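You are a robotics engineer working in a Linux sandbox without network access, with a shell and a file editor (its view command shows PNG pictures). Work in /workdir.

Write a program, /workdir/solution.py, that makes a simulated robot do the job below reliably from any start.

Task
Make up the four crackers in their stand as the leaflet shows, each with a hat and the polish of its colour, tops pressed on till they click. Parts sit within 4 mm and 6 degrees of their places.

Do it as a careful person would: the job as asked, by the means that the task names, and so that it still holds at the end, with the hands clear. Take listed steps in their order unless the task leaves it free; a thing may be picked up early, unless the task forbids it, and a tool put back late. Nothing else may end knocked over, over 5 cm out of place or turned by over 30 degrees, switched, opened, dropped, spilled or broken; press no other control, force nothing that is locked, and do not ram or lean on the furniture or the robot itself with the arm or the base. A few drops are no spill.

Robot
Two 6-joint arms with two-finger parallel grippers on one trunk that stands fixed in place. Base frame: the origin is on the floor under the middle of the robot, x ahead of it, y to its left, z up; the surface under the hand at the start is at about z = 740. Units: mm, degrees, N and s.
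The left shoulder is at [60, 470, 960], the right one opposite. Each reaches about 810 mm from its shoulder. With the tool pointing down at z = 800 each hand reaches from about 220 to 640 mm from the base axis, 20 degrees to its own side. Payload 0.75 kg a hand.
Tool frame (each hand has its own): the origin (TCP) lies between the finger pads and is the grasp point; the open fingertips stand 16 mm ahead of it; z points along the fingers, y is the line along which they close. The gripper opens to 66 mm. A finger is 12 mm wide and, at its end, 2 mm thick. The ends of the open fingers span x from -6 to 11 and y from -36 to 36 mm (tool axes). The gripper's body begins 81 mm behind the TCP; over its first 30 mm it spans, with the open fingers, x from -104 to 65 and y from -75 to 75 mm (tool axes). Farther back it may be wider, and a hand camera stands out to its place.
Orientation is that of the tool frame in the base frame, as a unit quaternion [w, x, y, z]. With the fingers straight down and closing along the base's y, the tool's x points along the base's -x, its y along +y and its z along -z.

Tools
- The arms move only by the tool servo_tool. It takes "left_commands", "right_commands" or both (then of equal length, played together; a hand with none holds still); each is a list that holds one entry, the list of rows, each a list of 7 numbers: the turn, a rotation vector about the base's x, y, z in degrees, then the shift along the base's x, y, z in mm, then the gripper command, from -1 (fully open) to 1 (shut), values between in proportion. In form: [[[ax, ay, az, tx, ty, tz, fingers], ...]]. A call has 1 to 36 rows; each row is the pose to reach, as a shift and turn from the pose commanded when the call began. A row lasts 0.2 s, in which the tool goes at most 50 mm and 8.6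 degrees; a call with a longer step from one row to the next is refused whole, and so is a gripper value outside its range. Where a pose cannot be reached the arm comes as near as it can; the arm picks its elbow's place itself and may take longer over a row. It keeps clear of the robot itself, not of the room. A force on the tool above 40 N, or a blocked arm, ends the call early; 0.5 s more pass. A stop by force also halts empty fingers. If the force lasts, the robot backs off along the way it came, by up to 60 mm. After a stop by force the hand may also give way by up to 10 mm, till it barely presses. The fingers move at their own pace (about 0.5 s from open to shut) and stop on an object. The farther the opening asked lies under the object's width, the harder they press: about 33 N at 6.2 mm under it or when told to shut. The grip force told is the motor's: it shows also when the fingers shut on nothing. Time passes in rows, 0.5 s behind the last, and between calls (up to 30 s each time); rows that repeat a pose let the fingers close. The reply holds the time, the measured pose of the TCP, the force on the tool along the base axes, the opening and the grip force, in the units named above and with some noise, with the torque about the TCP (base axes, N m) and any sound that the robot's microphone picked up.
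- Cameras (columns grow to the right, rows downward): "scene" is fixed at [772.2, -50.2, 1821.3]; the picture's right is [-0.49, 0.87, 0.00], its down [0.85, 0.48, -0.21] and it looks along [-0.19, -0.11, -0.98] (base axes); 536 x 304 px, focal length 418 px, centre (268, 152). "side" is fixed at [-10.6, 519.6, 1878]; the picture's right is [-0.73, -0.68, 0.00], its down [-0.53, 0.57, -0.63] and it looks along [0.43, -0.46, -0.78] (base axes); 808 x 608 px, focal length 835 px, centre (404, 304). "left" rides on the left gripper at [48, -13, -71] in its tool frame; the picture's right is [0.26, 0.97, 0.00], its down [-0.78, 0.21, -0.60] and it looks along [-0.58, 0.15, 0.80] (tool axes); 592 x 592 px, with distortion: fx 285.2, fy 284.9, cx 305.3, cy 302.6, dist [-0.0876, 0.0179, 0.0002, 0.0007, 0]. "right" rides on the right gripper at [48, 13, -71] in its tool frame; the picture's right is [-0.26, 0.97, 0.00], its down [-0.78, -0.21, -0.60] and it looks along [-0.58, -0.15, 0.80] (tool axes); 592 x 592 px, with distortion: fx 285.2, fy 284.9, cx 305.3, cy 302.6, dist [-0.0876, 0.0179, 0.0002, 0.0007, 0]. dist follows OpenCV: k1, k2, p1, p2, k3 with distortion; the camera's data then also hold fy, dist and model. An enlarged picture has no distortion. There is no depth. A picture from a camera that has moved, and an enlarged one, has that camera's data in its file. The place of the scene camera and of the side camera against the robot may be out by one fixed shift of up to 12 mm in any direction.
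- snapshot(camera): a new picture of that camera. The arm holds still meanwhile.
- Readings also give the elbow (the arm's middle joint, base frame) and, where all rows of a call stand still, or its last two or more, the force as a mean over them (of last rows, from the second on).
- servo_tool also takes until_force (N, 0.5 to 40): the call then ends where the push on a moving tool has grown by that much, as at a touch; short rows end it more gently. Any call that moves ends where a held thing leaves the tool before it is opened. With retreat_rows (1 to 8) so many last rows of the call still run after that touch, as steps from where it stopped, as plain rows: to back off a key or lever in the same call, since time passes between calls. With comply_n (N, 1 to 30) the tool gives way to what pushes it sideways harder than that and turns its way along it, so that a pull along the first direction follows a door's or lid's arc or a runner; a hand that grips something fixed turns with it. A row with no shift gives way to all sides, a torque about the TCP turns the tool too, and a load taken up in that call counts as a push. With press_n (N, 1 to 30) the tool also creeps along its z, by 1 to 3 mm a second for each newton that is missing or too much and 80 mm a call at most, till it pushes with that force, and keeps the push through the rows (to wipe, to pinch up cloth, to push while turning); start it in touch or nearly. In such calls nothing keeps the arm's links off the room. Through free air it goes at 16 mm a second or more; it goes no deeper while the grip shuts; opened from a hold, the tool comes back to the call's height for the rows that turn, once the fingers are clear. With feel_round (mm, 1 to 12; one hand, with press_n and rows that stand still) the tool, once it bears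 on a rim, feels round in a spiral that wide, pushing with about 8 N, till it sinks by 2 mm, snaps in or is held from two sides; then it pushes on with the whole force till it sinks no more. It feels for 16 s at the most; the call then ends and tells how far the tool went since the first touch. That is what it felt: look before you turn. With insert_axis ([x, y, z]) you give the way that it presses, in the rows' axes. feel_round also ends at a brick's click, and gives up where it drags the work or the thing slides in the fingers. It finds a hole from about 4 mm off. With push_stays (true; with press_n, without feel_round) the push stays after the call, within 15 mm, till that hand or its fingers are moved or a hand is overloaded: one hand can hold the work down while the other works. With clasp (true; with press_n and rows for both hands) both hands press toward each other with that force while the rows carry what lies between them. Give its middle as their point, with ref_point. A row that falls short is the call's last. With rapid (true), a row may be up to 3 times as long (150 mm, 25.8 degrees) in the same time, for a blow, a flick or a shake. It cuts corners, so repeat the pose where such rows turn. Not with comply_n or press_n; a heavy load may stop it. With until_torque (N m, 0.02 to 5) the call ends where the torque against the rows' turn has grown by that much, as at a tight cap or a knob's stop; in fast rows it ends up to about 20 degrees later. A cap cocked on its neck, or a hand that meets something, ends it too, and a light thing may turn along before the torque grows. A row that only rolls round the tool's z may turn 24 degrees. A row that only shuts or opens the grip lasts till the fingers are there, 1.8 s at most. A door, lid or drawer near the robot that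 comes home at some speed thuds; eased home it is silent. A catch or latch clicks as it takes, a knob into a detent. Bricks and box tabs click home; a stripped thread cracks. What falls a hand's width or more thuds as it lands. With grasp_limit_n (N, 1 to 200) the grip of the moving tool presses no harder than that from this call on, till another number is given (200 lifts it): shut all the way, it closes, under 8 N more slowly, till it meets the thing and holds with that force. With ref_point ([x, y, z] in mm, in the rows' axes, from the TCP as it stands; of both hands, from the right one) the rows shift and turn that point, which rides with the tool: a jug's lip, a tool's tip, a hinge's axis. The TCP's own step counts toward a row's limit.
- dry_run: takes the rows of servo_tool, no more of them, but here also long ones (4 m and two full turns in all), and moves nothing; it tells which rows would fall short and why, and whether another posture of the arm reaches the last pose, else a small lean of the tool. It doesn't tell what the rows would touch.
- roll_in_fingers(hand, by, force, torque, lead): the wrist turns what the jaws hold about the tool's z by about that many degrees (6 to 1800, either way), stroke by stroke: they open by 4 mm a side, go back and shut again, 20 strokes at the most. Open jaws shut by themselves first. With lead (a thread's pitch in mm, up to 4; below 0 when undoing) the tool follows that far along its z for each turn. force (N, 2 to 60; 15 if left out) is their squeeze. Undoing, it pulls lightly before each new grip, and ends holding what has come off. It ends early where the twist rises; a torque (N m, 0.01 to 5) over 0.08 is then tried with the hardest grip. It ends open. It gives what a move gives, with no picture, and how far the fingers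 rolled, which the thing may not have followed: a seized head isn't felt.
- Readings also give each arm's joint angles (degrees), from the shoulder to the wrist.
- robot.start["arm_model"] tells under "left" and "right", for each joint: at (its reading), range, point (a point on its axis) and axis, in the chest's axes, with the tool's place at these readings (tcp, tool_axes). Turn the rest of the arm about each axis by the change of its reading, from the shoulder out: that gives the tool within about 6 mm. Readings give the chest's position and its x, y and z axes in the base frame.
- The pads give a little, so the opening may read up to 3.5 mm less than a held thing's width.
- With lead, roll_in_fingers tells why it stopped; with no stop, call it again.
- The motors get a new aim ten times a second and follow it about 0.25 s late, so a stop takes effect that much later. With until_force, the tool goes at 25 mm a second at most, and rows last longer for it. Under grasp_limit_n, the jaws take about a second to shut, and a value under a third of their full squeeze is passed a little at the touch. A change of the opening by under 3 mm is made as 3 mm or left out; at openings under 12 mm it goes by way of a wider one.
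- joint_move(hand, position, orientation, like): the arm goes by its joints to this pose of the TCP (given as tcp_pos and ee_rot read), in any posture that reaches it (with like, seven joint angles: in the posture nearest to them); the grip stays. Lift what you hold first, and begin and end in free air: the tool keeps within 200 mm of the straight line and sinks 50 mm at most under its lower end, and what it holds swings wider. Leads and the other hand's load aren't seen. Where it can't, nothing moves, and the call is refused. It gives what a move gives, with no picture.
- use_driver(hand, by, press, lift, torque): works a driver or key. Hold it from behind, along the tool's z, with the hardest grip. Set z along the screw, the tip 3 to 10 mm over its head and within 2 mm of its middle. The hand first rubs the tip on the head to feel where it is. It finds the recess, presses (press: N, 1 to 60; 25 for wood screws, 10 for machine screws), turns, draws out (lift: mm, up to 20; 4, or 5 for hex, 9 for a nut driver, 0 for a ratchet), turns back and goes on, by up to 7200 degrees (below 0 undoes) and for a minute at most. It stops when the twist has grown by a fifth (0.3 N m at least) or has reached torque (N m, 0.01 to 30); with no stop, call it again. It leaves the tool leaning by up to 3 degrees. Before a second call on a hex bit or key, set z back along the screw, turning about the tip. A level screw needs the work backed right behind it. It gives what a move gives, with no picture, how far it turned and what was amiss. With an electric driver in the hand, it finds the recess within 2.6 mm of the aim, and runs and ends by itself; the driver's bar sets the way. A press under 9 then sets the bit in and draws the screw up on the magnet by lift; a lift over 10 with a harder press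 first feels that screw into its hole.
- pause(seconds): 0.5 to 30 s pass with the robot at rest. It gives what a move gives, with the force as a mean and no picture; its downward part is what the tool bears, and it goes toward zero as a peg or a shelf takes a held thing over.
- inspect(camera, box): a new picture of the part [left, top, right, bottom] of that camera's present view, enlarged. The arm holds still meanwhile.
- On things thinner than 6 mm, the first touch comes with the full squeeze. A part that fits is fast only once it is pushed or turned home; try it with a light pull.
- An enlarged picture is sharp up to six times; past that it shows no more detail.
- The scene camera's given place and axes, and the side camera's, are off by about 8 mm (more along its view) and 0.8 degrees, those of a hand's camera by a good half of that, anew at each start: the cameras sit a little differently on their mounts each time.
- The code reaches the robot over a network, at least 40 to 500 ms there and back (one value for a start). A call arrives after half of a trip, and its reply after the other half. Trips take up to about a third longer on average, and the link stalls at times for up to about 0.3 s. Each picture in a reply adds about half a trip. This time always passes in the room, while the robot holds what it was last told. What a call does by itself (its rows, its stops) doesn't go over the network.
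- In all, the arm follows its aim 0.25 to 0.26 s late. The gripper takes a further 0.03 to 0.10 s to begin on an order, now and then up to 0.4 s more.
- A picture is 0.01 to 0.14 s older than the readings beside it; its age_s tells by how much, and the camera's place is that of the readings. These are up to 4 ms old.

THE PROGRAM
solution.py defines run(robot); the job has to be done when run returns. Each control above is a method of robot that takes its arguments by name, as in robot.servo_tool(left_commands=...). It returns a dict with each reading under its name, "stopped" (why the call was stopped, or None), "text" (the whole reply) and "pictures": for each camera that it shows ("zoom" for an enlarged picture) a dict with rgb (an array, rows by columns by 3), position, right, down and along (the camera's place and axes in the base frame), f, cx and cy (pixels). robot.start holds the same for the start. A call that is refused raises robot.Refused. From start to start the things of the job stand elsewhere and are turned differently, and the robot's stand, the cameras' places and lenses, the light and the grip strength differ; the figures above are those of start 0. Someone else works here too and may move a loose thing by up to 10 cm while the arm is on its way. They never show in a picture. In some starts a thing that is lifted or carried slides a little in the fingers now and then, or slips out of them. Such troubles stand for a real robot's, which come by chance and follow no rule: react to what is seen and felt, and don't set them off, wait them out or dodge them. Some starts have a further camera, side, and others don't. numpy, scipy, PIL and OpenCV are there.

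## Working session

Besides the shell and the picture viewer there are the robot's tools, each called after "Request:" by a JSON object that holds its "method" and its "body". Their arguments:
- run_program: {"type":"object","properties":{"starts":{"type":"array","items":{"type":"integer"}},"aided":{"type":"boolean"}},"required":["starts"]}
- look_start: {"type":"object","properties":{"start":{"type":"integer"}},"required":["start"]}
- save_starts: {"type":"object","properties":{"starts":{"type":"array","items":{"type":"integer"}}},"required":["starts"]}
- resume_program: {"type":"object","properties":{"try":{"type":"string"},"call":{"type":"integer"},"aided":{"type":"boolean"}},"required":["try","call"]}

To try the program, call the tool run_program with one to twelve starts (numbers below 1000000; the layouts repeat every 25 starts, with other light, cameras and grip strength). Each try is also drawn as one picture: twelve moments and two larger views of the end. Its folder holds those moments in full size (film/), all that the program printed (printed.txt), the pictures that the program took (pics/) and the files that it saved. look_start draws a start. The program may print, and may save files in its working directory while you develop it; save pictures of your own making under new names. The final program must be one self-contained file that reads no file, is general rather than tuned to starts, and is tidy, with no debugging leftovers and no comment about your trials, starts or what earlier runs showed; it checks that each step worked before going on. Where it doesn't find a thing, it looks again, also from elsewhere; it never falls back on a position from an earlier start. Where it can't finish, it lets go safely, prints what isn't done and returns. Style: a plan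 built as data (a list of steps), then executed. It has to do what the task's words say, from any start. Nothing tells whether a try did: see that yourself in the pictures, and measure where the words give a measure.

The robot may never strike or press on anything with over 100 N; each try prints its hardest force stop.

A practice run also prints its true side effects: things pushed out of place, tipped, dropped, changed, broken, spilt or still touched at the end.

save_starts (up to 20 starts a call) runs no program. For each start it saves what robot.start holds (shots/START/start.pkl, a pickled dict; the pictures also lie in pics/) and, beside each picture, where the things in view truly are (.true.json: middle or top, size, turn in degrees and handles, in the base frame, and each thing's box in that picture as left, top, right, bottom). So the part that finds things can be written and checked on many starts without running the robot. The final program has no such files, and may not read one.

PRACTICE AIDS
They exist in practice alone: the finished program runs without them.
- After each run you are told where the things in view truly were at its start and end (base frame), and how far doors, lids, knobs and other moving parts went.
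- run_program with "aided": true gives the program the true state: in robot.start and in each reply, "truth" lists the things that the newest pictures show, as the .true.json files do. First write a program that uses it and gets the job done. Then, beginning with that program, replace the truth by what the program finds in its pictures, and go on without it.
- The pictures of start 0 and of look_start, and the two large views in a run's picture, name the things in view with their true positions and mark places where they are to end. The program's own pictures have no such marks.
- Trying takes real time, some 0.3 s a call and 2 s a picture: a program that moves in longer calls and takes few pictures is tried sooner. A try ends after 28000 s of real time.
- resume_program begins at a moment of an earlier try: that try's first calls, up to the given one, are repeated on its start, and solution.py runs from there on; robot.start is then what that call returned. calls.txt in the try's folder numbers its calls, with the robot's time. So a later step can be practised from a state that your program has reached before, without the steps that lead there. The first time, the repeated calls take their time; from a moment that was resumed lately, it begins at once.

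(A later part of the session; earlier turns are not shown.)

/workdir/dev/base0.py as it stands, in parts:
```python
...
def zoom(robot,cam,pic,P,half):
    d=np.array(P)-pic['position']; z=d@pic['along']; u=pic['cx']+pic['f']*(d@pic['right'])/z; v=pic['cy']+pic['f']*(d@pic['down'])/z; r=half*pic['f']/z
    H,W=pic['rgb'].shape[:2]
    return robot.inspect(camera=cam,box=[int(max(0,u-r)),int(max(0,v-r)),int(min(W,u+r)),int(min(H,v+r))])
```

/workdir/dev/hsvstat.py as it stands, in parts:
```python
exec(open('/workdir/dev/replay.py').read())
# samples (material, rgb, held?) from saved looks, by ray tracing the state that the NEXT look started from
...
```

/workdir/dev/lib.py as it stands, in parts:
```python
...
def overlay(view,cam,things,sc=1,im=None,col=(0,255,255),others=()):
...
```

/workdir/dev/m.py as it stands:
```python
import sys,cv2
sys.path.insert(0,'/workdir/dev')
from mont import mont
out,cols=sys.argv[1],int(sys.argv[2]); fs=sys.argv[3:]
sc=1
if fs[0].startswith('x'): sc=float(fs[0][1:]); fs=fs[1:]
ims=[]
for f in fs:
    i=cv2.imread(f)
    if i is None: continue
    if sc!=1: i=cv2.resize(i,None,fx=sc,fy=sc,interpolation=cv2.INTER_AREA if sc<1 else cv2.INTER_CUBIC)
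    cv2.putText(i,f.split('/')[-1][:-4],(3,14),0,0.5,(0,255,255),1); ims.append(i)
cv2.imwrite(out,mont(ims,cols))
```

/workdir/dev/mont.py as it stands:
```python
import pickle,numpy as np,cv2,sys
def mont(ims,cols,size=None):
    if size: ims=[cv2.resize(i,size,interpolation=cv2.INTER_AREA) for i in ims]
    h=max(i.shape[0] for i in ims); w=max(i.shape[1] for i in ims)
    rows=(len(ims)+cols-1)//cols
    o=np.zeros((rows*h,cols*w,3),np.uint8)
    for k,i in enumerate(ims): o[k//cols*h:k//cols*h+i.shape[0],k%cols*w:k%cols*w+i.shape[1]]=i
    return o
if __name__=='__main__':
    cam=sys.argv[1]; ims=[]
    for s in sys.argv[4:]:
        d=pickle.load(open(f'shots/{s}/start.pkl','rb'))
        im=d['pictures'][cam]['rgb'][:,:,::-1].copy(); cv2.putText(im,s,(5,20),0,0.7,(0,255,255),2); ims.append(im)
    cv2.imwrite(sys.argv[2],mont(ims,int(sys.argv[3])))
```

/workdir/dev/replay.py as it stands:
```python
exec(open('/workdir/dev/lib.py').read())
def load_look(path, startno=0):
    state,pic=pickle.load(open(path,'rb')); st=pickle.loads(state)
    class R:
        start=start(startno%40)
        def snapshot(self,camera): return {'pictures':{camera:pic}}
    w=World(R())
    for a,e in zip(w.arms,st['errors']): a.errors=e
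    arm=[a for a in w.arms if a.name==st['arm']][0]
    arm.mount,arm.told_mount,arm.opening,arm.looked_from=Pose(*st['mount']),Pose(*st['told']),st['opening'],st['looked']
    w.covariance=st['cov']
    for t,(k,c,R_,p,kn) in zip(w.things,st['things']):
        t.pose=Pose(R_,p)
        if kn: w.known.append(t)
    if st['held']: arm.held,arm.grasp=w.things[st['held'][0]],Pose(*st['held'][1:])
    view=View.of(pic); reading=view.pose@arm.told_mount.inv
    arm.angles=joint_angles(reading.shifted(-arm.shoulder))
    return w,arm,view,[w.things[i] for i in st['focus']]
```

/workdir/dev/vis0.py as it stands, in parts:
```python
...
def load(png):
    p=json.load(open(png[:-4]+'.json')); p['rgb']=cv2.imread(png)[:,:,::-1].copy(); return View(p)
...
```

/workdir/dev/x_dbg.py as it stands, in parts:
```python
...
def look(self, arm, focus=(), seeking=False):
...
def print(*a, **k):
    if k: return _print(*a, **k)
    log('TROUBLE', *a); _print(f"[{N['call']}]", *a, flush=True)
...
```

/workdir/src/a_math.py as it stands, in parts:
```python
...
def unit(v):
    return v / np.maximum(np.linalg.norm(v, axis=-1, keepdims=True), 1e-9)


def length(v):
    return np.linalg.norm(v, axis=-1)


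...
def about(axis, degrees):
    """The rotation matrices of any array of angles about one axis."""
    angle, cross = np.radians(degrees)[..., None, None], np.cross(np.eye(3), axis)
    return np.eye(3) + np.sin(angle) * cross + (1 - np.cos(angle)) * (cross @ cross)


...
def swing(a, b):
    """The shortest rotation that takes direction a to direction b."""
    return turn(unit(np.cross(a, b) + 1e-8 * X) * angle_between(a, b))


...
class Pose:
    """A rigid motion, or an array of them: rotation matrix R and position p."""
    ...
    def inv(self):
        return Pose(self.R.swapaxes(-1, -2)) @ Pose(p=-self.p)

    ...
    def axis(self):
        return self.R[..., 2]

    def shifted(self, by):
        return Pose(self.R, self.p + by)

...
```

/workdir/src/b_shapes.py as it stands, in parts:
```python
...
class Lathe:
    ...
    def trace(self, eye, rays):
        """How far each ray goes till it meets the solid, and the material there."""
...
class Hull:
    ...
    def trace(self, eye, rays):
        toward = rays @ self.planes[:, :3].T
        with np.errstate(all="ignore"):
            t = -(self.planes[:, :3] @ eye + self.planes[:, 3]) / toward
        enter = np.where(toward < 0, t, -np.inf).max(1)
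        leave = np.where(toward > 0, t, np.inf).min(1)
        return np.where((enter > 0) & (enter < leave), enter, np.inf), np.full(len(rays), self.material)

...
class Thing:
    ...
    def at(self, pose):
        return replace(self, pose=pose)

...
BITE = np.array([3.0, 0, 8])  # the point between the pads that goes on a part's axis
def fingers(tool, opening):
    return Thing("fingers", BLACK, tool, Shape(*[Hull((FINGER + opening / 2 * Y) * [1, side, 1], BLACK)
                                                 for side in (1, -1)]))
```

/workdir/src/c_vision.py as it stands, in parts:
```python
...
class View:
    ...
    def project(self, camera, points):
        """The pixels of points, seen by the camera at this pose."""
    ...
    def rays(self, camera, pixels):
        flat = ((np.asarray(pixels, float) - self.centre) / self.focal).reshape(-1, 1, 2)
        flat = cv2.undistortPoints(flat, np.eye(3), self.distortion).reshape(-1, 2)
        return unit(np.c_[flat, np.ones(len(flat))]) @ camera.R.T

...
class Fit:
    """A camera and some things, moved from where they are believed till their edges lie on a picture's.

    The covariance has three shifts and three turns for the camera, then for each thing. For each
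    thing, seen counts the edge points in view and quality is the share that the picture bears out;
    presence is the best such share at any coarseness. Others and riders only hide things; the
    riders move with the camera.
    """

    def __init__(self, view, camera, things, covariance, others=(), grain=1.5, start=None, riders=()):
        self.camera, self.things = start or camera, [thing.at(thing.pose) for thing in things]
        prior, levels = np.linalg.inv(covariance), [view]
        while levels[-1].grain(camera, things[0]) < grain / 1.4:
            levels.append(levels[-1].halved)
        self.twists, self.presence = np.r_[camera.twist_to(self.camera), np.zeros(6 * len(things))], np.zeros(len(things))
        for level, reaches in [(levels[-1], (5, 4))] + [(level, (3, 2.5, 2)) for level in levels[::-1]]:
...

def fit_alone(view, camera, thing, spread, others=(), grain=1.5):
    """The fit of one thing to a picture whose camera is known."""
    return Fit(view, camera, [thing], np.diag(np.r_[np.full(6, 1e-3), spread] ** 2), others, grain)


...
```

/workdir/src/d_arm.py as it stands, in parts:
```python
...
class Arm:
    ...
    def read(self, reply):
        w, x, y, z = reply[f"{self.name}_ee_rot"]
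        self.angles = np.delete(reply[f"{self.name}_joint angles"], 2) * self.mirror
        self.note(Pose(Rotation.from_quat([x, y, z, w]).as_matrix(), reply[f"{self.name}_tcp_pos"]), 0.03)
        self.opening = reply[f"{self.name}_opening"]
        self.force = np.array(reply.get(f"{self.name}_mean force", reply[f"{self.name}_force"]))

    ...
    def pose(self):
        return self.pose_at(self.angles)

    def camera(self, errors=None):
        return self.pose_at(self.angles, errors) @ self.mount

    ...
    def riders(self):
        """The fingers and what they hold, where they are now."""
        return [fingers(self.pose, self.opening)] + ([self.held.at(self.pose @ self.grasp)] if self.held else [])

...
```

```bash
cd /workdir; cat dev/lib.py; cat > dev/held1.py <<'E'
exec(open('/workdir/dev/replay.py').read())
import glob,sys
_fm=fit_mount
fit_mount=lambda v,m,o:(m,1)
for run,no in (('023_start0',0),('023_start3',3)):
    last=None
    for f in sorted(glob.glob(f'runs/{run}/L*.pkl')):
        st=pickle.loads(pickle.load(open(f,'rb'))[0])
        if not st['held']: continue
        w,arm,view,focus=load_look(f,no)
        around=[fingers(Pose(),arm.opening),*[t.at(arm.pose.inv@t.pose) for t in w.known]]
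        fit=fit_alone(view,arm.mount,arm.held.at(arm.grasp),[4,2,4,3,6,3],around)
        g=fit.things[0].pose; b=g.inv(BITE); a=g(b*Z)
        print(run[-1],f[-8:-4],arm.name[0],str(arm.held).replace(' ','_'),f'{fit.seen[0]} {fit.presence[0]:.2f} {fit.crisp[0]:.2f} y {a[1]:.1f} ay {g.axis[1]*57.3:.1f} bite {b[2]:.1f} off {length(b[:2]):.1f} tilt {np.degrees(np.arctan2(-g.axis[0],-g.axis[2])):.1f} op {arm.opening}')
E
OMP_NUM_THREADS=1 python dev/held1.py > /tmp/held1.txt; wc -l /tmp/held1.txt; awk '{k=$1" "$3" "$4; if(k!=p){print; p=k}}' /tmp/held1.txt | head -70
```

```text
import glob,json,pickle,sys,time,os
for f in sorted(glob.glob('/workdir/src/*.py')): exec(compile(open(f).read(),f,'exec'))
sys.path.insert(0,'/workdir/dev'); from mont import mont
np.set_printoptions(precision=2,suppress=True,linewidth=200)
CN={v:k for k,v in COLOURS.items()}
def loadpng(png):
    p=json.load(open(png[:-4]+'.json')); p['rgb']=cv2.imread(png)[:,:,::-1].copy(); return View.of(p)
def start(s): return pickle.load(open(f'/workdir/shots/{s}/start.pkl','rb'))
def mk(t):
    w=t['name'].split(); kind=w[-1]; c=CN.get(w[0],PINK if kind=='hat' else WOOD); H=SHAPES[kind].high[2]
    R=swing(Z,heading(t['yaw'])) if t['tilt']>45 else turn([0,0,t['yaw']]) if kind=='stand' else np.eye(3)
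    return Thing(kind,c,Pose(R,np.array(t['centre'])-R[:,2]*H/2))
def truth(s):
    th={}
    for f in glob.glob(f'/workdir/shots/{s%25}/pics/*.true.json'):
        for t in json.load(open(f))['things']: th[(t['name'],tuple(t['centre']))]=t
    return [mk(th[k]) for k in sorted(th)]
def overlay(view,cam,things,sc=1,im=None,col=(0,255,255),others=()):
    if im is None:
        im=view.image.astype(np.uint8)[:,:,::-1].copy()
        if sc!=1: im=cv2.resize(im,None,fx=sc,fy=sc,interpolation=cv2.INTER_CUBIC)
    for t in things:
        o=Outline(view,cam,t,[x for x in list(things)+list(others) if x is not t],spacing=2.5/sc)
        if len(o):
            for u in (o.drawn(view,cam,t.pose)[0]+.5)*sc:
                if 0<=u[0]<im.shape[1] and 0<=u[1]<im.shape[0]: im[int(u[1]),int(u[0])]=col
    return im
def readpose(r,h): q=r[h+'_ee_rot']; return Pose(Rotation.from_quat([*q[1:],q[0]]).as_matrix(),r[h+'_tcp_pos'])
def allthings():
    return [Thing('leaflet',CREAM,Pose()),Thing('stand',WOOD,Pose())]+[Thing(k,PINK if k=='hat' else c,Pose()) for k in PARTS for c in COLOURS]
class FakeRobot:
    def __init__(s,n): s.start=start(n)
def layout(s):
    ex=pickle.load(open('/workdir/dev/extra0.pkl','rb'))|pickle.load(open('/workdir/dev/extra13.pkl','rb')); ex[17,'leaflet']=(np.eye(3),np.array([750,-60,740.]))
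    return truth(s)+[Thing('top',BLUE,Pose(*ex[s%25,'top'])),Thing('leaflet',CREAM,Pose(*ex[s%25,'leaflet']))]
443 /tmp/held1.txt
0 0037 r gold_base 610 0.75 0.66 y -0.3 ay -0.4 bite 76.3 off 2.6 tilt 54.5 op 46.5
0 0064 l blue_base 718 0.77 0.75 y 0.4 ay -0.1 bite 76.8 off 1.9 tilt 48.3 op 45.8
0 0322 l green_base 781 0.60 0.69 y -0.2 ay -0.1 bite 78.7 off 3.3 tilt 30.3 op 45.3
0 0341 r green_base 865 0.48 0.72 y -0.3 ay 0.1 bite 78.5 off 2.4 tilt 39.9 op 45.1
0 0501 r red_base 747 0.67 0.67 y -0.1 ay -0.1 bite 77.7 off 3.8 tilt 30.3 op 45.1
0 0525 r the_hat 302 0.65 0.51 y -0.5 ay 0.7 bite 40.4 off 3.7 tilt 53.3 op 33.8
0 0547 l the_hat 503 0.70 0.60 y -0.2 ay 0.6 bite 41.0 off 2.2 tilt 46.7 op 33.4
0 0574 r the_hat 474 0.81 0.63 y 0.3 ay 0.1 bite 39.2 off 3.6 tilt 39.5 op 33.8
0 0624 r gold_polish 266 0.92 0.73 y 0.0 ay 1.7 bite 57.2 off 1.6 tilt 54.3 op 13.7
0 0647 r blue_polish 287 0.82 0.74 y -0.2 ay 0.9 bite 60.2 off 0.6 tilt 75.5 op 13.3
0 0733 l blue_polish 283 0.87 0.78 y 0.0 ay 0.6 bite 57.0 off 0.5 tilt 53.7 op 13.3
0 0755 r green_polish 274 0.84 0.72 y -0.3 ay -1.3 bite 60.1 off 2.5 tilt 40.4 op 13.2
0 0779 l red_polish 210 0.86 0.75 y 0.1 ay 0.5 bite 54.6 off 4.3 tilt 0.8 op 13.7
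0 0797 r red_polish 261 0.84 0.81 y 0.0 ay 1.6 bite 58.6 off 1.8 tilt 29.9 op 13.7
0 0825 l gold_top 604 0.78 0.61 y 0.0 ay 0.0 bite 34.7 off 1.2 tilt 46.9 op 45.0
0 0845 r gold_top 589 0.68 0.56 y -0.1 ay -0.6 bite 36.2 off 1.3 tilt 54.9 op 44.2
0 0872 r blue_top 570 0.69 0.72 y -0.1 ay -0.2 bite 33.1 off 2.0 tilt 54.6 op 44.5
0 0896 l blue_top 618 0.49 0.53 y 0.0 ay 0.0 bite 37.8 off 1.9 tilt 55.8 op 45.0
0 0977 r green_top 564 0.69 0.57 y -0.1 ay 0.2 bite 32.6 off 1.6 tilt 48.1 op 44.9
0 1008 l red_top 485 0.88 0.63 y 0.0 ay 0.4 bite 32.5 off 2.0 tilt 80.7 op 44.2
0 1026 r red_top 582 0.80 0.63 y -0.5 ay 1.1 bite 33.4 off 1.4 tilt 68.0 op 45.1
3 0037 r red_base 689 0.65 0.74 y -0.2 ay -0.2 bite 78.9 off 2.8 tilt 15.5 op 46.5
3 0059 l red_base 587 0.67 0.72 y 0.1 ay -0.0 bite 75.1 off 0.1 tilt 55.4 op 45.6
3 0175 l green_base 628 0.65 0.76 y 0.3 ay -0.0 bite 74.3 off 2.0 tilt -0.3 op 46.2
3 0193 r green_base 804 0.41 0.73 y -0.4 ay -1.1 bite 79.6 off 1.8 tilt 40.4 op 46.5
3 0333 r gold_base 722 0.71 0.71 y 0.1 ay -0.1 bite 76.5 off 0.1 tilt 29.7 op 45.3
3 0355 r blue_base 689 0.53 0.70 y -0.3 ay -0.2 bite 75.4 off 2.2 tilt 14.4 op 45.6
3 0395 l the_hat 278 0.60 0.46 y -0.7 ay 0.8 bite 41.2 off 2.1 tilt 60.0 op 33.1
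3 0417 r the_hat 467 0.82 0.56 y 0.2 ay 0.1 bite 37.9 off 1.8 tilt 47.6 op 32.2
3 0613 l the_hat 418 0.81 0.66 y -0.3 ay 0.2 bite 41.1 off 0.3 tilt 39.1 op 32.9
3 0633 r the_hat 444 0.80 0.76 y 0.5 ay -0.0 bite 37.6 off 2.2 tilt 14.6 op 31.0
3 0659 l red_polish 251 0.80 0.75 y 0.3 ay 1.2 bite 58.1 off 0.3 tilt 62.2 op 13.3
3 0820 r green_polish 266 0.76 0.71 y 0.0 ay 1.6 bite 57.3 off 0.9 tilt 40.2 op 13.3
3 0845 r gold_polish 246 0.77 0.67 y 0.0 ay 0.9 bite 57.3 off 1.2 tilt 29.4 op 13.7
3 0867 r blue_polish 234 0.86 0.73 y -0.0 ay 1.2 bite 59.9 off 0.2 tilt 15.4 op 13.7
3 0890 l red_top 528 0.83 0.63 y 0.0 ay 1.3 bite 33.1 off 1.4 tilt 61.2 op 43.9
3 0962 r green_top 589 0.59 0.48 y 0.1 ay -0.6 bite 32.9 off 2.4 tilt 48.0 op 44.7
```

```bash
cd /workdir; python - <<'E'
import re
p='src/c_vision.py'; s=open(p).read()
s=s.replace('''    The covariance has three shifts and three turns for the camera, then for each thing. For each
    thing, seen counts the edge points in view and quality is the share that the picture bears out;
    presence is the best such share at any coarseness. Others and riders only hide things; the
    riders move with the camera.
''','''    The covariance has three shifts and three turns for the camera, then for each thing. For each
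    thing, seen counts the edge points in view and quality is the share that the picture's colours
    bear out; presence is the best such share at any coarseness, and crisp the share that lies on
    edges of any colour. Others and riders only hide things; the riders move with the camera.
''')
s=s.replace('''def fit_alone(view, camera, thing, spread, others=(), grain=1.5):
    """The fit of one thing to a picture whose camera is known."""
    return Fit(view, camera, [thing], np.diag(np.r_[np.full(6, 1e-3), spread] ** 2), others, grain)
''','''def fit_alone(view, camera, thing, spread, others=(), grain=1.5, pivot=None):
    """The fit of one thing to a picture whose camera is known. The spread's turns are about the pivot, if one is given."""
    root = np.diag(np.r_[np.full(6, 1e-3), spread])
    if pivot is not None:
        root[6:9, 9:] = np.radians(np.cross(root[9:, 9:], thing.pose.p - pivot)).T
    return Fit(view, camera, [thing], root @ root.T, others, grain)
''')
open(p,'w').write(s)
E
cat > dev/held2.py <<'E'
exec(open('/workdir/dev/replay.py').read())
import glob,sys
fit_mount=lambda v,m,o:(m,1)
def flat(g):
    return Pose(swing(g.axis, unit(g.axis*[1,0,1])), BITE*[1,0,1]) @ Pose(p=-BITE) @ g.shifted(-g(g.inv(BITE)*Z)[1]*Y)
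def hyp(w,arm,view,g,slide,pivot,around,grain=1.5):
    guess = Pose(about(Y, pivot), BITE) @ Pose(p=-BITE) @ flat(g) @ Pose(p=slide * Z)
    return fit_alone(view, arm.mount, arm.held.at(guess), [5, .5, 5, 1, 8, 1], around, grain, BITE)
def desc(g):
    b=g.inv(BITE); return b[2], np.degrees(np.arctan2(-g.axis[0],-g.axis[2])), length(b[:2])
if __name__=='__main__':
  run,no=sys.argv[1],int(sys.argv[2]); out=[]
  fs=[f for f in sorted(glob.glob(f'runs/{run}/L*.pkl')) if pickle.loads(pickle.load(open(f,'rb'))[0])['held']]
  for f in fs[::int(sys.argv[3])]:
    w,arm,view,focus=load_look(f,no); t0=time.time()
    around=[fingers(Pose(),arm.opening),*[t.at(arm.pose.inv@t.pose) for t in w.known]]
    rows=[]
    for slide,pivot in itertools.product(range(-24,25,8),range(-75,76,15)):
        fit=hyp(w,arm,view,arm.grasp,slide,pivot,around); g=fit.things[0].pose
        rows.append((slide,pivot,*desc(g),fit.seen[0],fit.presence[0],fit.quality[0],fit.crisp[0]))
    out.append((f,str(arm.held),desc(arm.grasp),np.array(rows)))
  pickle.dump(out,open(f'/tmp/held2_{no}.pkl','wb')); print(len(out),time.time()-t0)
E
(OMP_NUM_THREADS=1 python dev/held2.py 023_start0 0 4 & OMP_NUM_THREADS=1 python dev/held2.py 023_start3 3 4; wait)
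```

```text
55 3.166599988937378
57 3.695507764816284
```

```bash
cd /workdir; cat > dev/held3.py <<'E'
import pickle,numpy as np
np.set_printoptions(precision=2,suppress=True,linewidth=200)
for no in (0,3):
  for f,name,d,r in pickle.load(open(f'/tmp/held2_{no}.pkl','rb')):
    sl,pv,bite,tilt,off,seen,pres,qual,cr=r.T
    z=(sl==0)&(pv==0); k0=z.argmax()
    sc=np.sqrt(seen)*(cr*(0.5+0.5*qual)-0.15)*(off<12)
    k=sc.argmax(); same=(abs(bite-bite[k])<2.5)&(abs(tilt-tilt[k])<3); o=np.where(same,-9,sc).argmax()
    print(no,f[-8:-4],name.replace(' ','_')[:9].ljust(9),f'prior {d[0]:.0f} {d[1]:.0f} | best {bite[k]:.0f} {tilt[k]:.0f} n{seen[k]:.0f} q{qual[k]:.2f} c{cr[k]:.2f} s{sc[k]:.1f} x{same.sum()} {"" if same[k0] else "MOVED"} | 2nd {bite[o]:.0f} {tilt[o]:.0f} q{qual[o]:.2f} c{cr[o]:.2f} s{sc[o]:.1f}')
E
python dev/held3.py | awk 'NR%2==0 || /MOVED/'
```

```text
0 0047 gold_base prior 76 53 | best 76 52 n545 q0.65 c0.73 s10.6 x1  | 2nd 76 61 q0.34 c0.31 s1.4
0 0082 blue_base prior 77 48 | best 76 48 n724 q0.69 c0.71 s12.0 x2  | 2nd 91 47 q0.20 c0.29 s0.8
0 0102 blue_base prior 77 48 | best 76 48 n722 q0.66 c0.73 s12.2 x2  | 2nd 91 46 q0.18 c0.28 s0.4
0 0143 blue_base prior 79 49 | best 79 49 n702 q0.70 c0.70 s11.7 x2  | 2nd 94 48 q0.23 c0.28 s0.6
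0 0164 blue_base prior 79 49 | best 79 49 n704 q0.66 c0.71 s11.8 x2  | 2nd 93 50 q0.20 c0.39 s2.5
0 0188 blue_base prior 79 47 | best 79 47 n700 q0.70 c0.71 s11.9 x2  | 2nd 95 48 q0.23 c0.28 s0.6
0 0230 blue_base prior 77 56 | best 77 56 n616 q0.66 c0.70 s10.8 x4  | 2nd 83 138 q0.44 c0.36 s1.8
0 0250 blue_base prior 77 55 | best 77 55 n623 q0.64 c0.68 s10.2 x4  | 2nd 79 138 q0.41 c0.32 s1.3
0 0271 blue_base prior 77 55 | best 77 55 n622 q0.65 c0.70 s10.7 x4  | 2nd 79 138 q0.40 c0.33 s1.3
0 0322 green_bas prior 78 30 | best 79 31 n779 q0.57 c0.73 s11.7 x2  | 2nd 90 28 q0.25 c0.25 s0.3
0 0343 green_bas prior 78 40 | best 80 40 n853 q0.47 c0.61 s8.7 x1 MOVED | 2nd 77 39 q0.43 c0.45 s5.2
0 0352 green_bas prior 76 37 | best 79 38 n849 q0.51 c0.72 s11.5 x2  | 2nd 80 44 q0.31 c0.40 s3.4
0 0377 green_bas prior 82 36 | best 83 36 n759 q0.52 c0.72 s11.0 x1  | 2nd 82 43 q0.26 c0.38 s2.6
0 0413 green_bas prior 90 36 | best 91 36 n726 q0.49 c0.64 s8.7 x1  | 2nd 91 30 q0.26 c0.36 s2.0
0 0434 green_bas prior 73 38 | best 78 38 n807 q0.31 c0.44 s4.0 x1 MOVED | 2nd 68 35 q0.28 c0.30 s1.2
0 0466 green_bas prior 78 40 | best 82 40 n842 q0.55 c0.75 s12.4 x2 MOVED | 2nd 77 37 q0.36 c0.40 s3.5
0 0487 green_bas prior 81 38 | best 81 37 n754 q0.53 c0.72 s11.1 x1  | 2nd 74 41 q0.40 c0.41 s4.0
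0 0527 the_hat   prior 41 54 | best 41 54 n298 q0.39 c0.49 s3.3 x4  | 2nd 48 79 q0.29 c0.36 s1.5
0 0557 the_hat   prior 41 48 | best 38 45 n439 q0.61 c0.68 s8.2 x2  | 2nd 40 57 q0.50 c0.45 s3.0
0 0587 the_hat   prior 39 37 | best 38 34 n424 q0.64 c0.67 s8.2 x4  | 2nd 36 47 q0.38 c0.44 s3.1
0 0626 gold_poli prior 57 53 | best 57 52 n290 q0.78 c0.72 s8.3 x4  | 2nd 58 60 q0.72 c0.63 s6.5
0 0655 blue_poli prior 60 77 | best 60 77 n282 q0.78 c0.71 s8.0 x3  | 2nd 61 66 q0.51 c0.59 s5.0
0 0680 blue_poli prior 60 79 | best 60 79 n286 q0.80 c0.73 s8.6 x3 MOVED | 2nd 60 75 q0.82 c0.71 s8.5
0 0718 blue_poli prior 60 80 | best 60 76 n288 q0.61 c0.69 s6.9 x2  | 2nd 61 80 q0.56 c0.57 s5.1
0 0740 blue_poli prior 57 54 | best 57 52 n275 q0.79 c0.77 s9.0 x2 MOVED | 2nd 57 57 q0.82 c0.74 s8.3
0 0759 green_pol prior 59 39 | best 59 39 n277 q0.71 c0.77 s8.5 x2  | 2nd 58 34 q0.56 c0.68 s6.3
0 0801 red_polis prior 58 30 | best 58 30 n261 q0.68 c0.75 s7.8 x3  | 2nd 59 35 q0.66 c0.69 s6.8
0 0849 gold_top  prior 36 55 | best 36 55 n602 q0.62 c0.82 s12.5 x1  | 2nd 37 51 q0.37 c0.49 s4.4
0 0913 blue_top  prior 19 124 | best 37 51 n615 q0.46 c0.62 s7.5 x2 MOVED | 2nd 40 50 q0.33 c0.44 s3.5
0 0981 green_top prior 32 47 | best 32 47 n575 q0.48 c0.77 s10.1 x1  | 2nd 33 42 q0.32 c0.46 s3.7
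0 1030 red_top   prior 34 69 | best 34 69 n584 q0.57 c0.86 s12.7 x3  | 2nd 34 63 q0.36 c0.43 s3.5
3 0037 red_base  prior 78 15 | best 79 16 n689 q0.62 c0.75 s11.9 x5  | 2nd 78 8 q0.23 c0.35 s1.6
3 0070 red_base  prior 75 55 | best 75 55 n594 q0.65 c0.70 s10.5 x5  | 2nd 72 50 q0.29 c0.29 s1.0
3 0089 red_base  prior 75 54 | best 75 53 n592 q0.67 c0.71 s10.7 x3  | 2nd 74 50 q0.46 c0.45 s4.7
3 0121 red_base  prior 75 53 | best 75 53 n582 q0.66 c0.71 s10.6 x6  | 2nd 88 51 q0.21 c0.36 s1.8
3 0152 red_base  prior 75 55 | best 75 56 n588 q0.62 c0.71 s10.3 x4  | 2nd 71 48 q0.29 c0.26 s0.5
3 0195 green_bas prior 80 40 | best 79 40 n807 q0.48 c0.64 s9.1 x2  | 2nd 83 42 q0.19 c0.27 s0.3
3 0205 green_bas prior 78 38 | best 79 39 n766 q0.36 c0.58 s6.7 x1 MOVED | 2nd 74 37 q0.25 c0.28 s0.7
3 0217 green_bas prior 73 36 | best 79 36 n761 q0.32 c0.40 s3.2 x1 MOVED | 2nd 79 47 q0.16 c0.27 s0.2
3 0259 green_bas prior 79 40 | best 79 40 n813 q0.49 c0.64 s9.3 x2  | 2nd 79 37 q0.27 c0.34 s1.7
3 0269 green_bas prior 76 39 | best 79 38 n769 q0.33 c0.39 s3.0 x1 MOVED | 2nd 75 39 q0.27 c0.30 s1.2
3 0280 green_bas prior 75 36 | best 79 37 n712 q0.35 c0.48 s4.7 x1 MOVED | 2nd 90 90 q0.09 c0.08 s-0.0
3 0333 gold_base prior 77 30 | best 77 30 n721 q0.65 c0.73 s12.2 x5  | 2nd 81 29 q0.29 c0.26 s0.5
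3 0363 blue_base prior 76 14 | best 75 14 n692 q0.53 c0.79 s11.9 x2  | 2nd 73 14 q0.44 c0.54 s6.3
3 0395 the_hat   prior 42 62 | best 42 62 n278 q0.43 c0.40 s2.3 x3  | 2nd 41 58 q0.31 c0.37 s1.6
3 0404 the_hat   prior 42 62 | best 40 56 n217 q0.68 c0.67 s6.2 x1 MOVED | 2nd 43 64 q0.71 c0.49 s2.6
3 0426 the_hat   prior 38 48 | best 37 41 n430 q0.64 c0.61 s7.3 x4  | 2nd 35 52 q0.45 c0.42 s3.0
3 0484 the_hat   prior 41 48 | best 40 42 n422 q0.65 c0.64 s7.8 x3  | 2nd 38 39 q0.51 c0.51 s4.9
3 0525 the_hat   prior 41 40 | best 41 40 n440 q0.71 c0.75 s10.4 x4  | 2nd 39 37 q0.60 c0.56 s6.2
3 0556 the_hat   prior 40 30 | best 40 30 n446 q0.77 c0.73 s10.4 x6  | 2nd 33 -13 q0.36 c0.37 s2.1
3 0600 the_hat   prior 41 30 | best 41 28 n321 q0.72 c0.69 s7.9 x3  | 2nd 40 32 q0.61 c0.63 s6.3
3 0642 the_hat   prior 38 15 | best 36 10 n422 q0.66 c0.67 s8.4 x6  | 2nd 37 17 q0.53 c0.57 s5.8
3 0670 red_polis prior 58 62 | best 58 62 n252 q0.85 c0.78 s9.0 x6  | 2nd 59 78 q0.54 c0.47 s3.5
3 0716 red_polis prior 57 -83 | best 57 -83 n179 q0.67 c0.69 s5.7 x6  | 2nd 63 -78 q0.44 c0.45 s2.2
3 0737 red_polis prior 57 -84 | best 57 -83 n179 q0.74 c0.67 s5.8 x3  | 2nd 57 -87 q0.64 c0.56 s4.2
3 0758 red_polis prior 57 -84 | best 57 -84 n161 q0.64 c0.68 s5.2 x3  | 2nd 55 -80 q0.43 c0.47 s2.5
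3 0804 red_polis prior 57 -83 | best 57 -83 n160 q0.68 c0.68 s5.3 x1  | 2nd 56 -79 q0.62 c0.53 s3.7
3 0833 green_pol prior 57 44 | best 58 44 n101 q0.72 c0.66 s4.2 x1  | 2nd 57 58 q0.39 c0.47 s2.1
3 0871 blue_poli prior 60 15 | best 60 16 n230 q0.78 c0.77 s8.1 x7  | 2nd 58 13 q0.71 c0.71 s7.0
3 0925 red_top   prior 37 62 | best 37 62 n564 q0.62 c0.84 s12.6 x3  | 2nd 38 51 q0.35 c0.39 s2.8
3 0964 green_top prior 33 48 | best 33 48 n606 q0.44 c0.70 s8.8 x1  | 2nd 34 42 q0.27 c0.38 s2.3
3 1145 green_top prior 9 -44 | best 1 -29 n0 q0.00 c0.00 s-0.0 x1 MOVED | 2nd -14 12 q0.10 c0.25 s-0.3
```

```bash
cd /workdir; grep -E "^\[[0-9]+\] (take|TROUBLE|END)" runs/023_start3/log.txt | cut -c1-120 | head -42; python dev/m.py /tmp/a.png 2 runs/023_start3/L0217.jpg runs/023_start3/L0269.jpg runs/023_start3/L0490.jpg runs/023_start3/L0762.jpg
```

```text
[28] take red base [ 444.5 -194.   791. ] right tilt 15 bite 77 cost 4.8 to [290. 105. 740.] t=81
[45] take red base [290.5 105.6 791. ] left tilt 55 bite 77 cost 0.8 to [653.6  24.9 747.9] t=123
[103] TROUBLE fit the base of the red cracker: red base does not go into its place
[125] take red base [290.4 104.2 791.1] left tilt 55 bite 77 cost 0.7 to [653.2  25.  748.7] t=270
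[166] take green base [453.3 323.9 791. ] left tilt 0 bite 77 cost 4.2 to [290. 105. 740.] t=347
[183] take green base [288.4 106.7 790.9] right tilt 40 bite 77 cost 0.3 to [628.  -51.2 748.3] t=382
[226] TROUBLE fit the base of the green cracker: the right arm cannot go straight to where it should
[248] take green base [292.1 105.  790.9] right tilt 40 bite 77 cost 0.2 to [628.  -52.2 748.3] t=622
[280] TROUBLE fit the base of the green cracker: the right arm cannot go straight to where it should
[302] take green base [291.2 103.3 790.9] right tilt 40 bite 77 cost 0.3 to [628.1 -51.8 748.3] t=814
[324] take gold base [ 333.  -247.9  791.1] right tilt 30 bite 77 cost 0.1 to [ 602.5 -127.6  748.9] t=890
[346] take blue base [257.  -15.8 790.8] right tilt 15 bite 77 cost 0.0 to [ 577.4 -203.7  748.3] t=934
[385] take the hat [425.7  98.1 764.2] left tilt 62 bite 41 cost 0.5 to [653.6  25.1 821.7] t=1014
[407] take the hat [ 675.3 -317.   764.3] right tilt 48 bite 41 cost 0.3 to [629.  -51.4 822.2] t=1059
[430] TROUBLE fit the hat of the green cracker: the right arm cannot go straight to where it should
[452] take the hat [290.1  90.3 764.2] right tilt 48 bite 41 cost 0.3 to [630.7 -50.6 821.8] t=1162
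[454] TROUBLE fit the hat of the green cracker: the hat is not where it was
[467] take the hat [299.3 143.4 764. ] right tilt 48 bite 41 cost 0.3 to [629.8 -50.7 821.9] t=1184
[490] TROUBLE fit the hat of the green cracker: green base is not where it was
[512] take the hat [289.6  90.6 764.1] right tilt 40 bite 41 cost 0.3 to [628.3 -51.9 822.3] t=1297
[543] take the hat [ 270.6 -359.3  764. ] right tilt 30 bite 41 cost 0.2 to [ 602.3 -128.   822. ] t=1354
[560] TROUBLE fit the hat of the gold cracker: the right arm cannot go straight to where it should
[582] take the hat [290.5  75.6 764.1] right tilt 30 bite 41 cost 0.1 to [ 602.4 -126.9  822.5] t=1438
[603] take the hat [674.9 136.7 764.6] left tilt 40 bite 41 cost 4.2 to [290.  60. 740.] t=1481
[621] take the hat [291.4  57.3 764.2] right tilt 15 bite 41 cost 0.0 to [ 577.9 -203.3  822. ] t=1521
[649] take red polish [350.3 -26.5 772.8] left tilt 62 bite 58 cost 0.5 to [652.9  22.8 818.8] t=1586
[680] TROUBLE fit the polish of the red cracker: the left arm fell short
[681] TROUBLE fit the polish of the red cracker: the left arm cannot go straight to where it should
[702] take red polish [290.3  32.3 751. ] left tilt 83 bite 58 flip cost 5.6 to [649.2  25.6 820.2] t=1710
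[762] TROUBLE fit the polish of the red cracker: the hat is not where it was
[784] take red polish [290.4 104.5 751. ] left tilt 83 bite 58 flip cost 5.3 to [655.5  23.7 817.9] t=1893
[809] take green polish [ 615.6 -287.1  772.9] right tilt 40 bite 58 cost 0.2 to [629.6 -52.4 818.6] t=1944
[836] take gold polish [ 447.  -119.1  772.8] right tilt 30 bite 58 cost 0.1 to [ 601.7 -125.6  820.9] t=2000
[858] take blue polish [ 515.5 -297.9  772.8] right tilt 15 bite 58 cost 0.0 to [ 578.7 -203.4  818.7] t=2048
[880] take red top [589.9 232.1 763.7] left tilt 62 bite 36 cost 0.5 to [655.3  24.2 836.5] t=2100
[892] TROUBLE fit the top of the red cracker: red base is not where it was
[914] take red top [ 291.4 -152.4  799. ] left tilt 62 bite 36 cost 0.5 to [654.   24.3 836.6] t=2182
[951] take green top [ 401.7 -499.7  764. ] right tilt 48 bite 36 cost 1.2 to [627.9 -51.5 836.6] t=2275
[983] TROUBLE fit the top of the green cracker: the right arm cannot go straight to where it should
[996] TROUBLE fit the top of the green cracker: green top lies so in the fingers that it cannot be put there
[1007] TROUBLE fit the top of the green cracker: green top lies so in the fingers that it cannot be put there
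[1018] TROUBLE fit the top of the green cracker: green top lies so in the fingers that it cannot be put there
```

View /tmp/a.png

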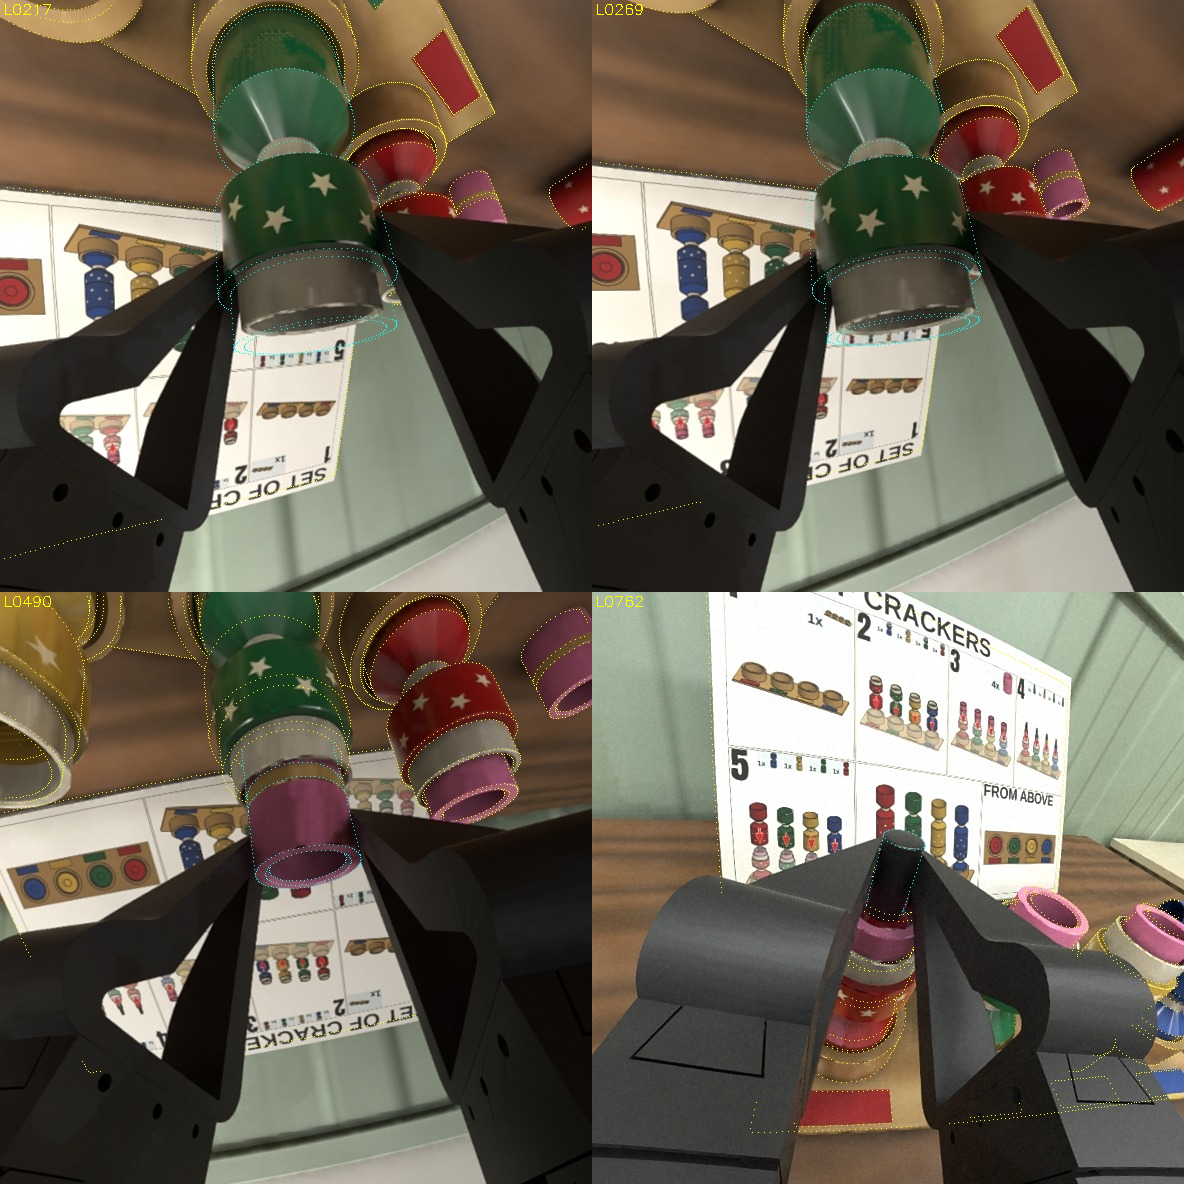

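```bash
cd /workdir; cat > dev/zoom.py <<'E'
# zoom.py run startno call... : held part close-ups, raw beside overlay
exec(open('/workdir/dev/replay.py').read())
fit_mount=lambda v,m,o:(m,1)
run,no=sys.argv[1],int(sys.argv[2]); tiles=[]
for c in sys.argv[3:]:
    w,arm,view,focus=load_look(f'runs/{run}/L{int(c):04d}.pkl',no)
    w.look(arm,focus); r=arm.riders(); cam=arm.camera()
    raw=overlay(view,cam,[],3); im=overlay(view,cam,[t for t in w.known if cam.inv(t.middle)[2]>0],3,others=r); im=overlay(view,cam,r[1:],3,im,(255,255,0),w.known+r[:1])
    u=(view.project(cam,arm.pose(arm.grasp(10*Z)) if arm.held else focus[0].middle)*3).astype(int).clip(230,592*3-230)
    tiles.append(np.vstack([x[u[1]-230:u[1]+230,u[0]-170:u[0]+170] for x in (raw,im)]))
cv2.imwrite('/tmp/a.png',np.hstack(tiles))
E
python dev/zoom.py 023_start0 0 655 660 669 678
```

```text
(no output)
```

View /tmp/a.png

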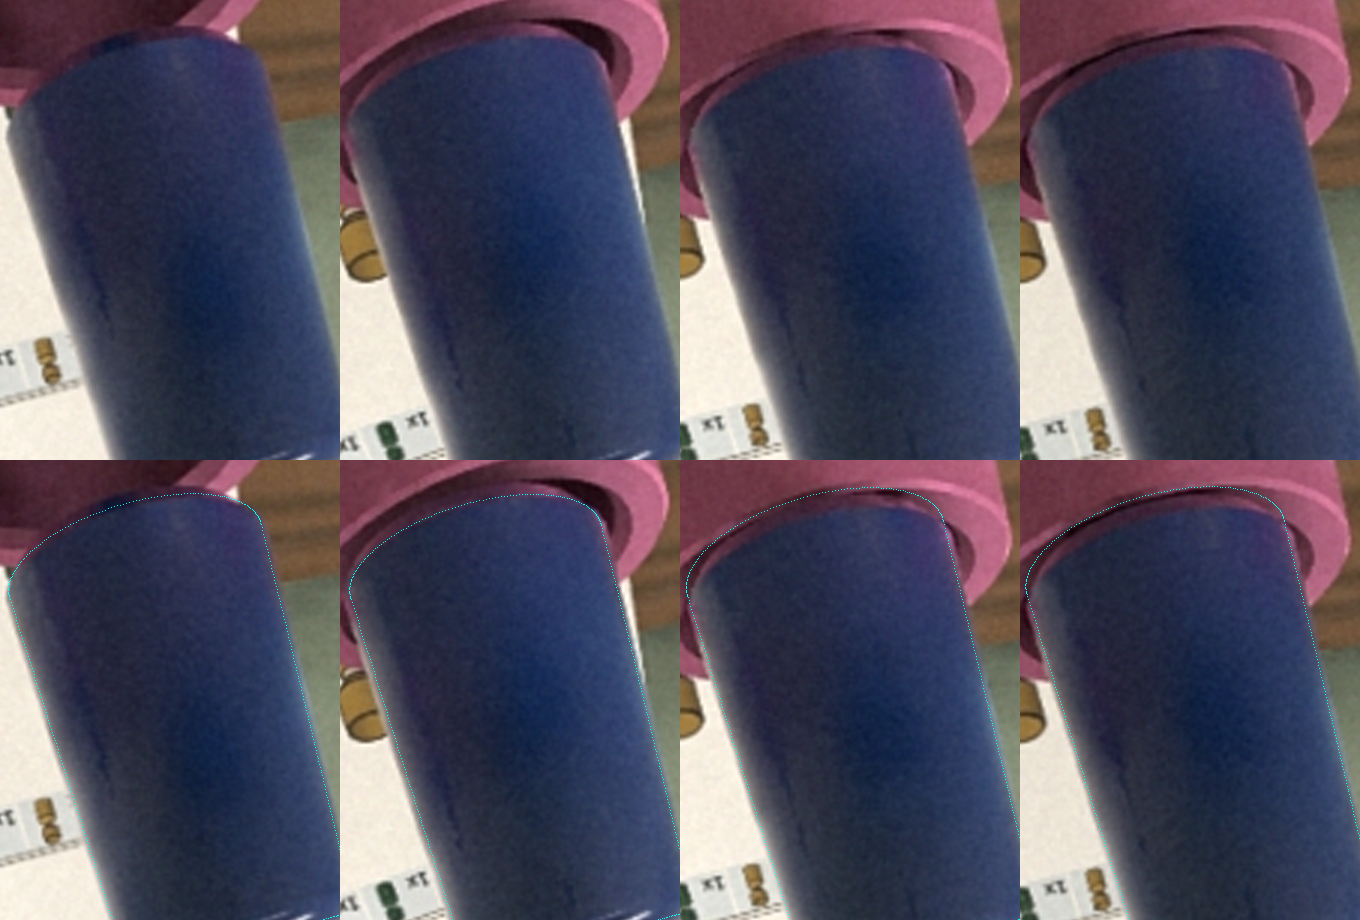

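```bash
cd /workdir; cat > dev/fmask.py <<'E'
exec(open('/workdir/dev/replay.py').read())
fit_mount=lambda v,m,o:(m,1)
tiles=[]
for run,no,c in (('023_start3',3,762),('023_start3',3,217),('023_start0',0,30),('023_start0',0,527)):
    w,arm,view,focus=load_look(f'runs/{run}/L{c:04d}.pkl',no)
    px=np.stack(np.meshgrid(np.arange(592),np.arange(592)),-1).reshape(-1,2)
    far,_=trace([fingers(Pose(),arm.opening)],arm.mount.p,view.rays(arm.mount,px)); m=np.isfinite(far).reshape(592,592).astype(np.uint8)
    im=(255*(view.image[:,:,::-1]/255)**.6).astype(np.uint8).copy()
    cv2.drawContours(im,cv2.findContours(m,cv2.RETR_LIST,cv2.CHAIN_APPROX_NONE)[0],-1,(0,255,255),1); tiles.append(im[180:])
cv2.imwrite('/tmp/a.png',np.vstack([np.hstack(tiles[:2]),np.hstack(tiles[2:])]))
E
python dev/fmask.py
```

```text
(no output)
```

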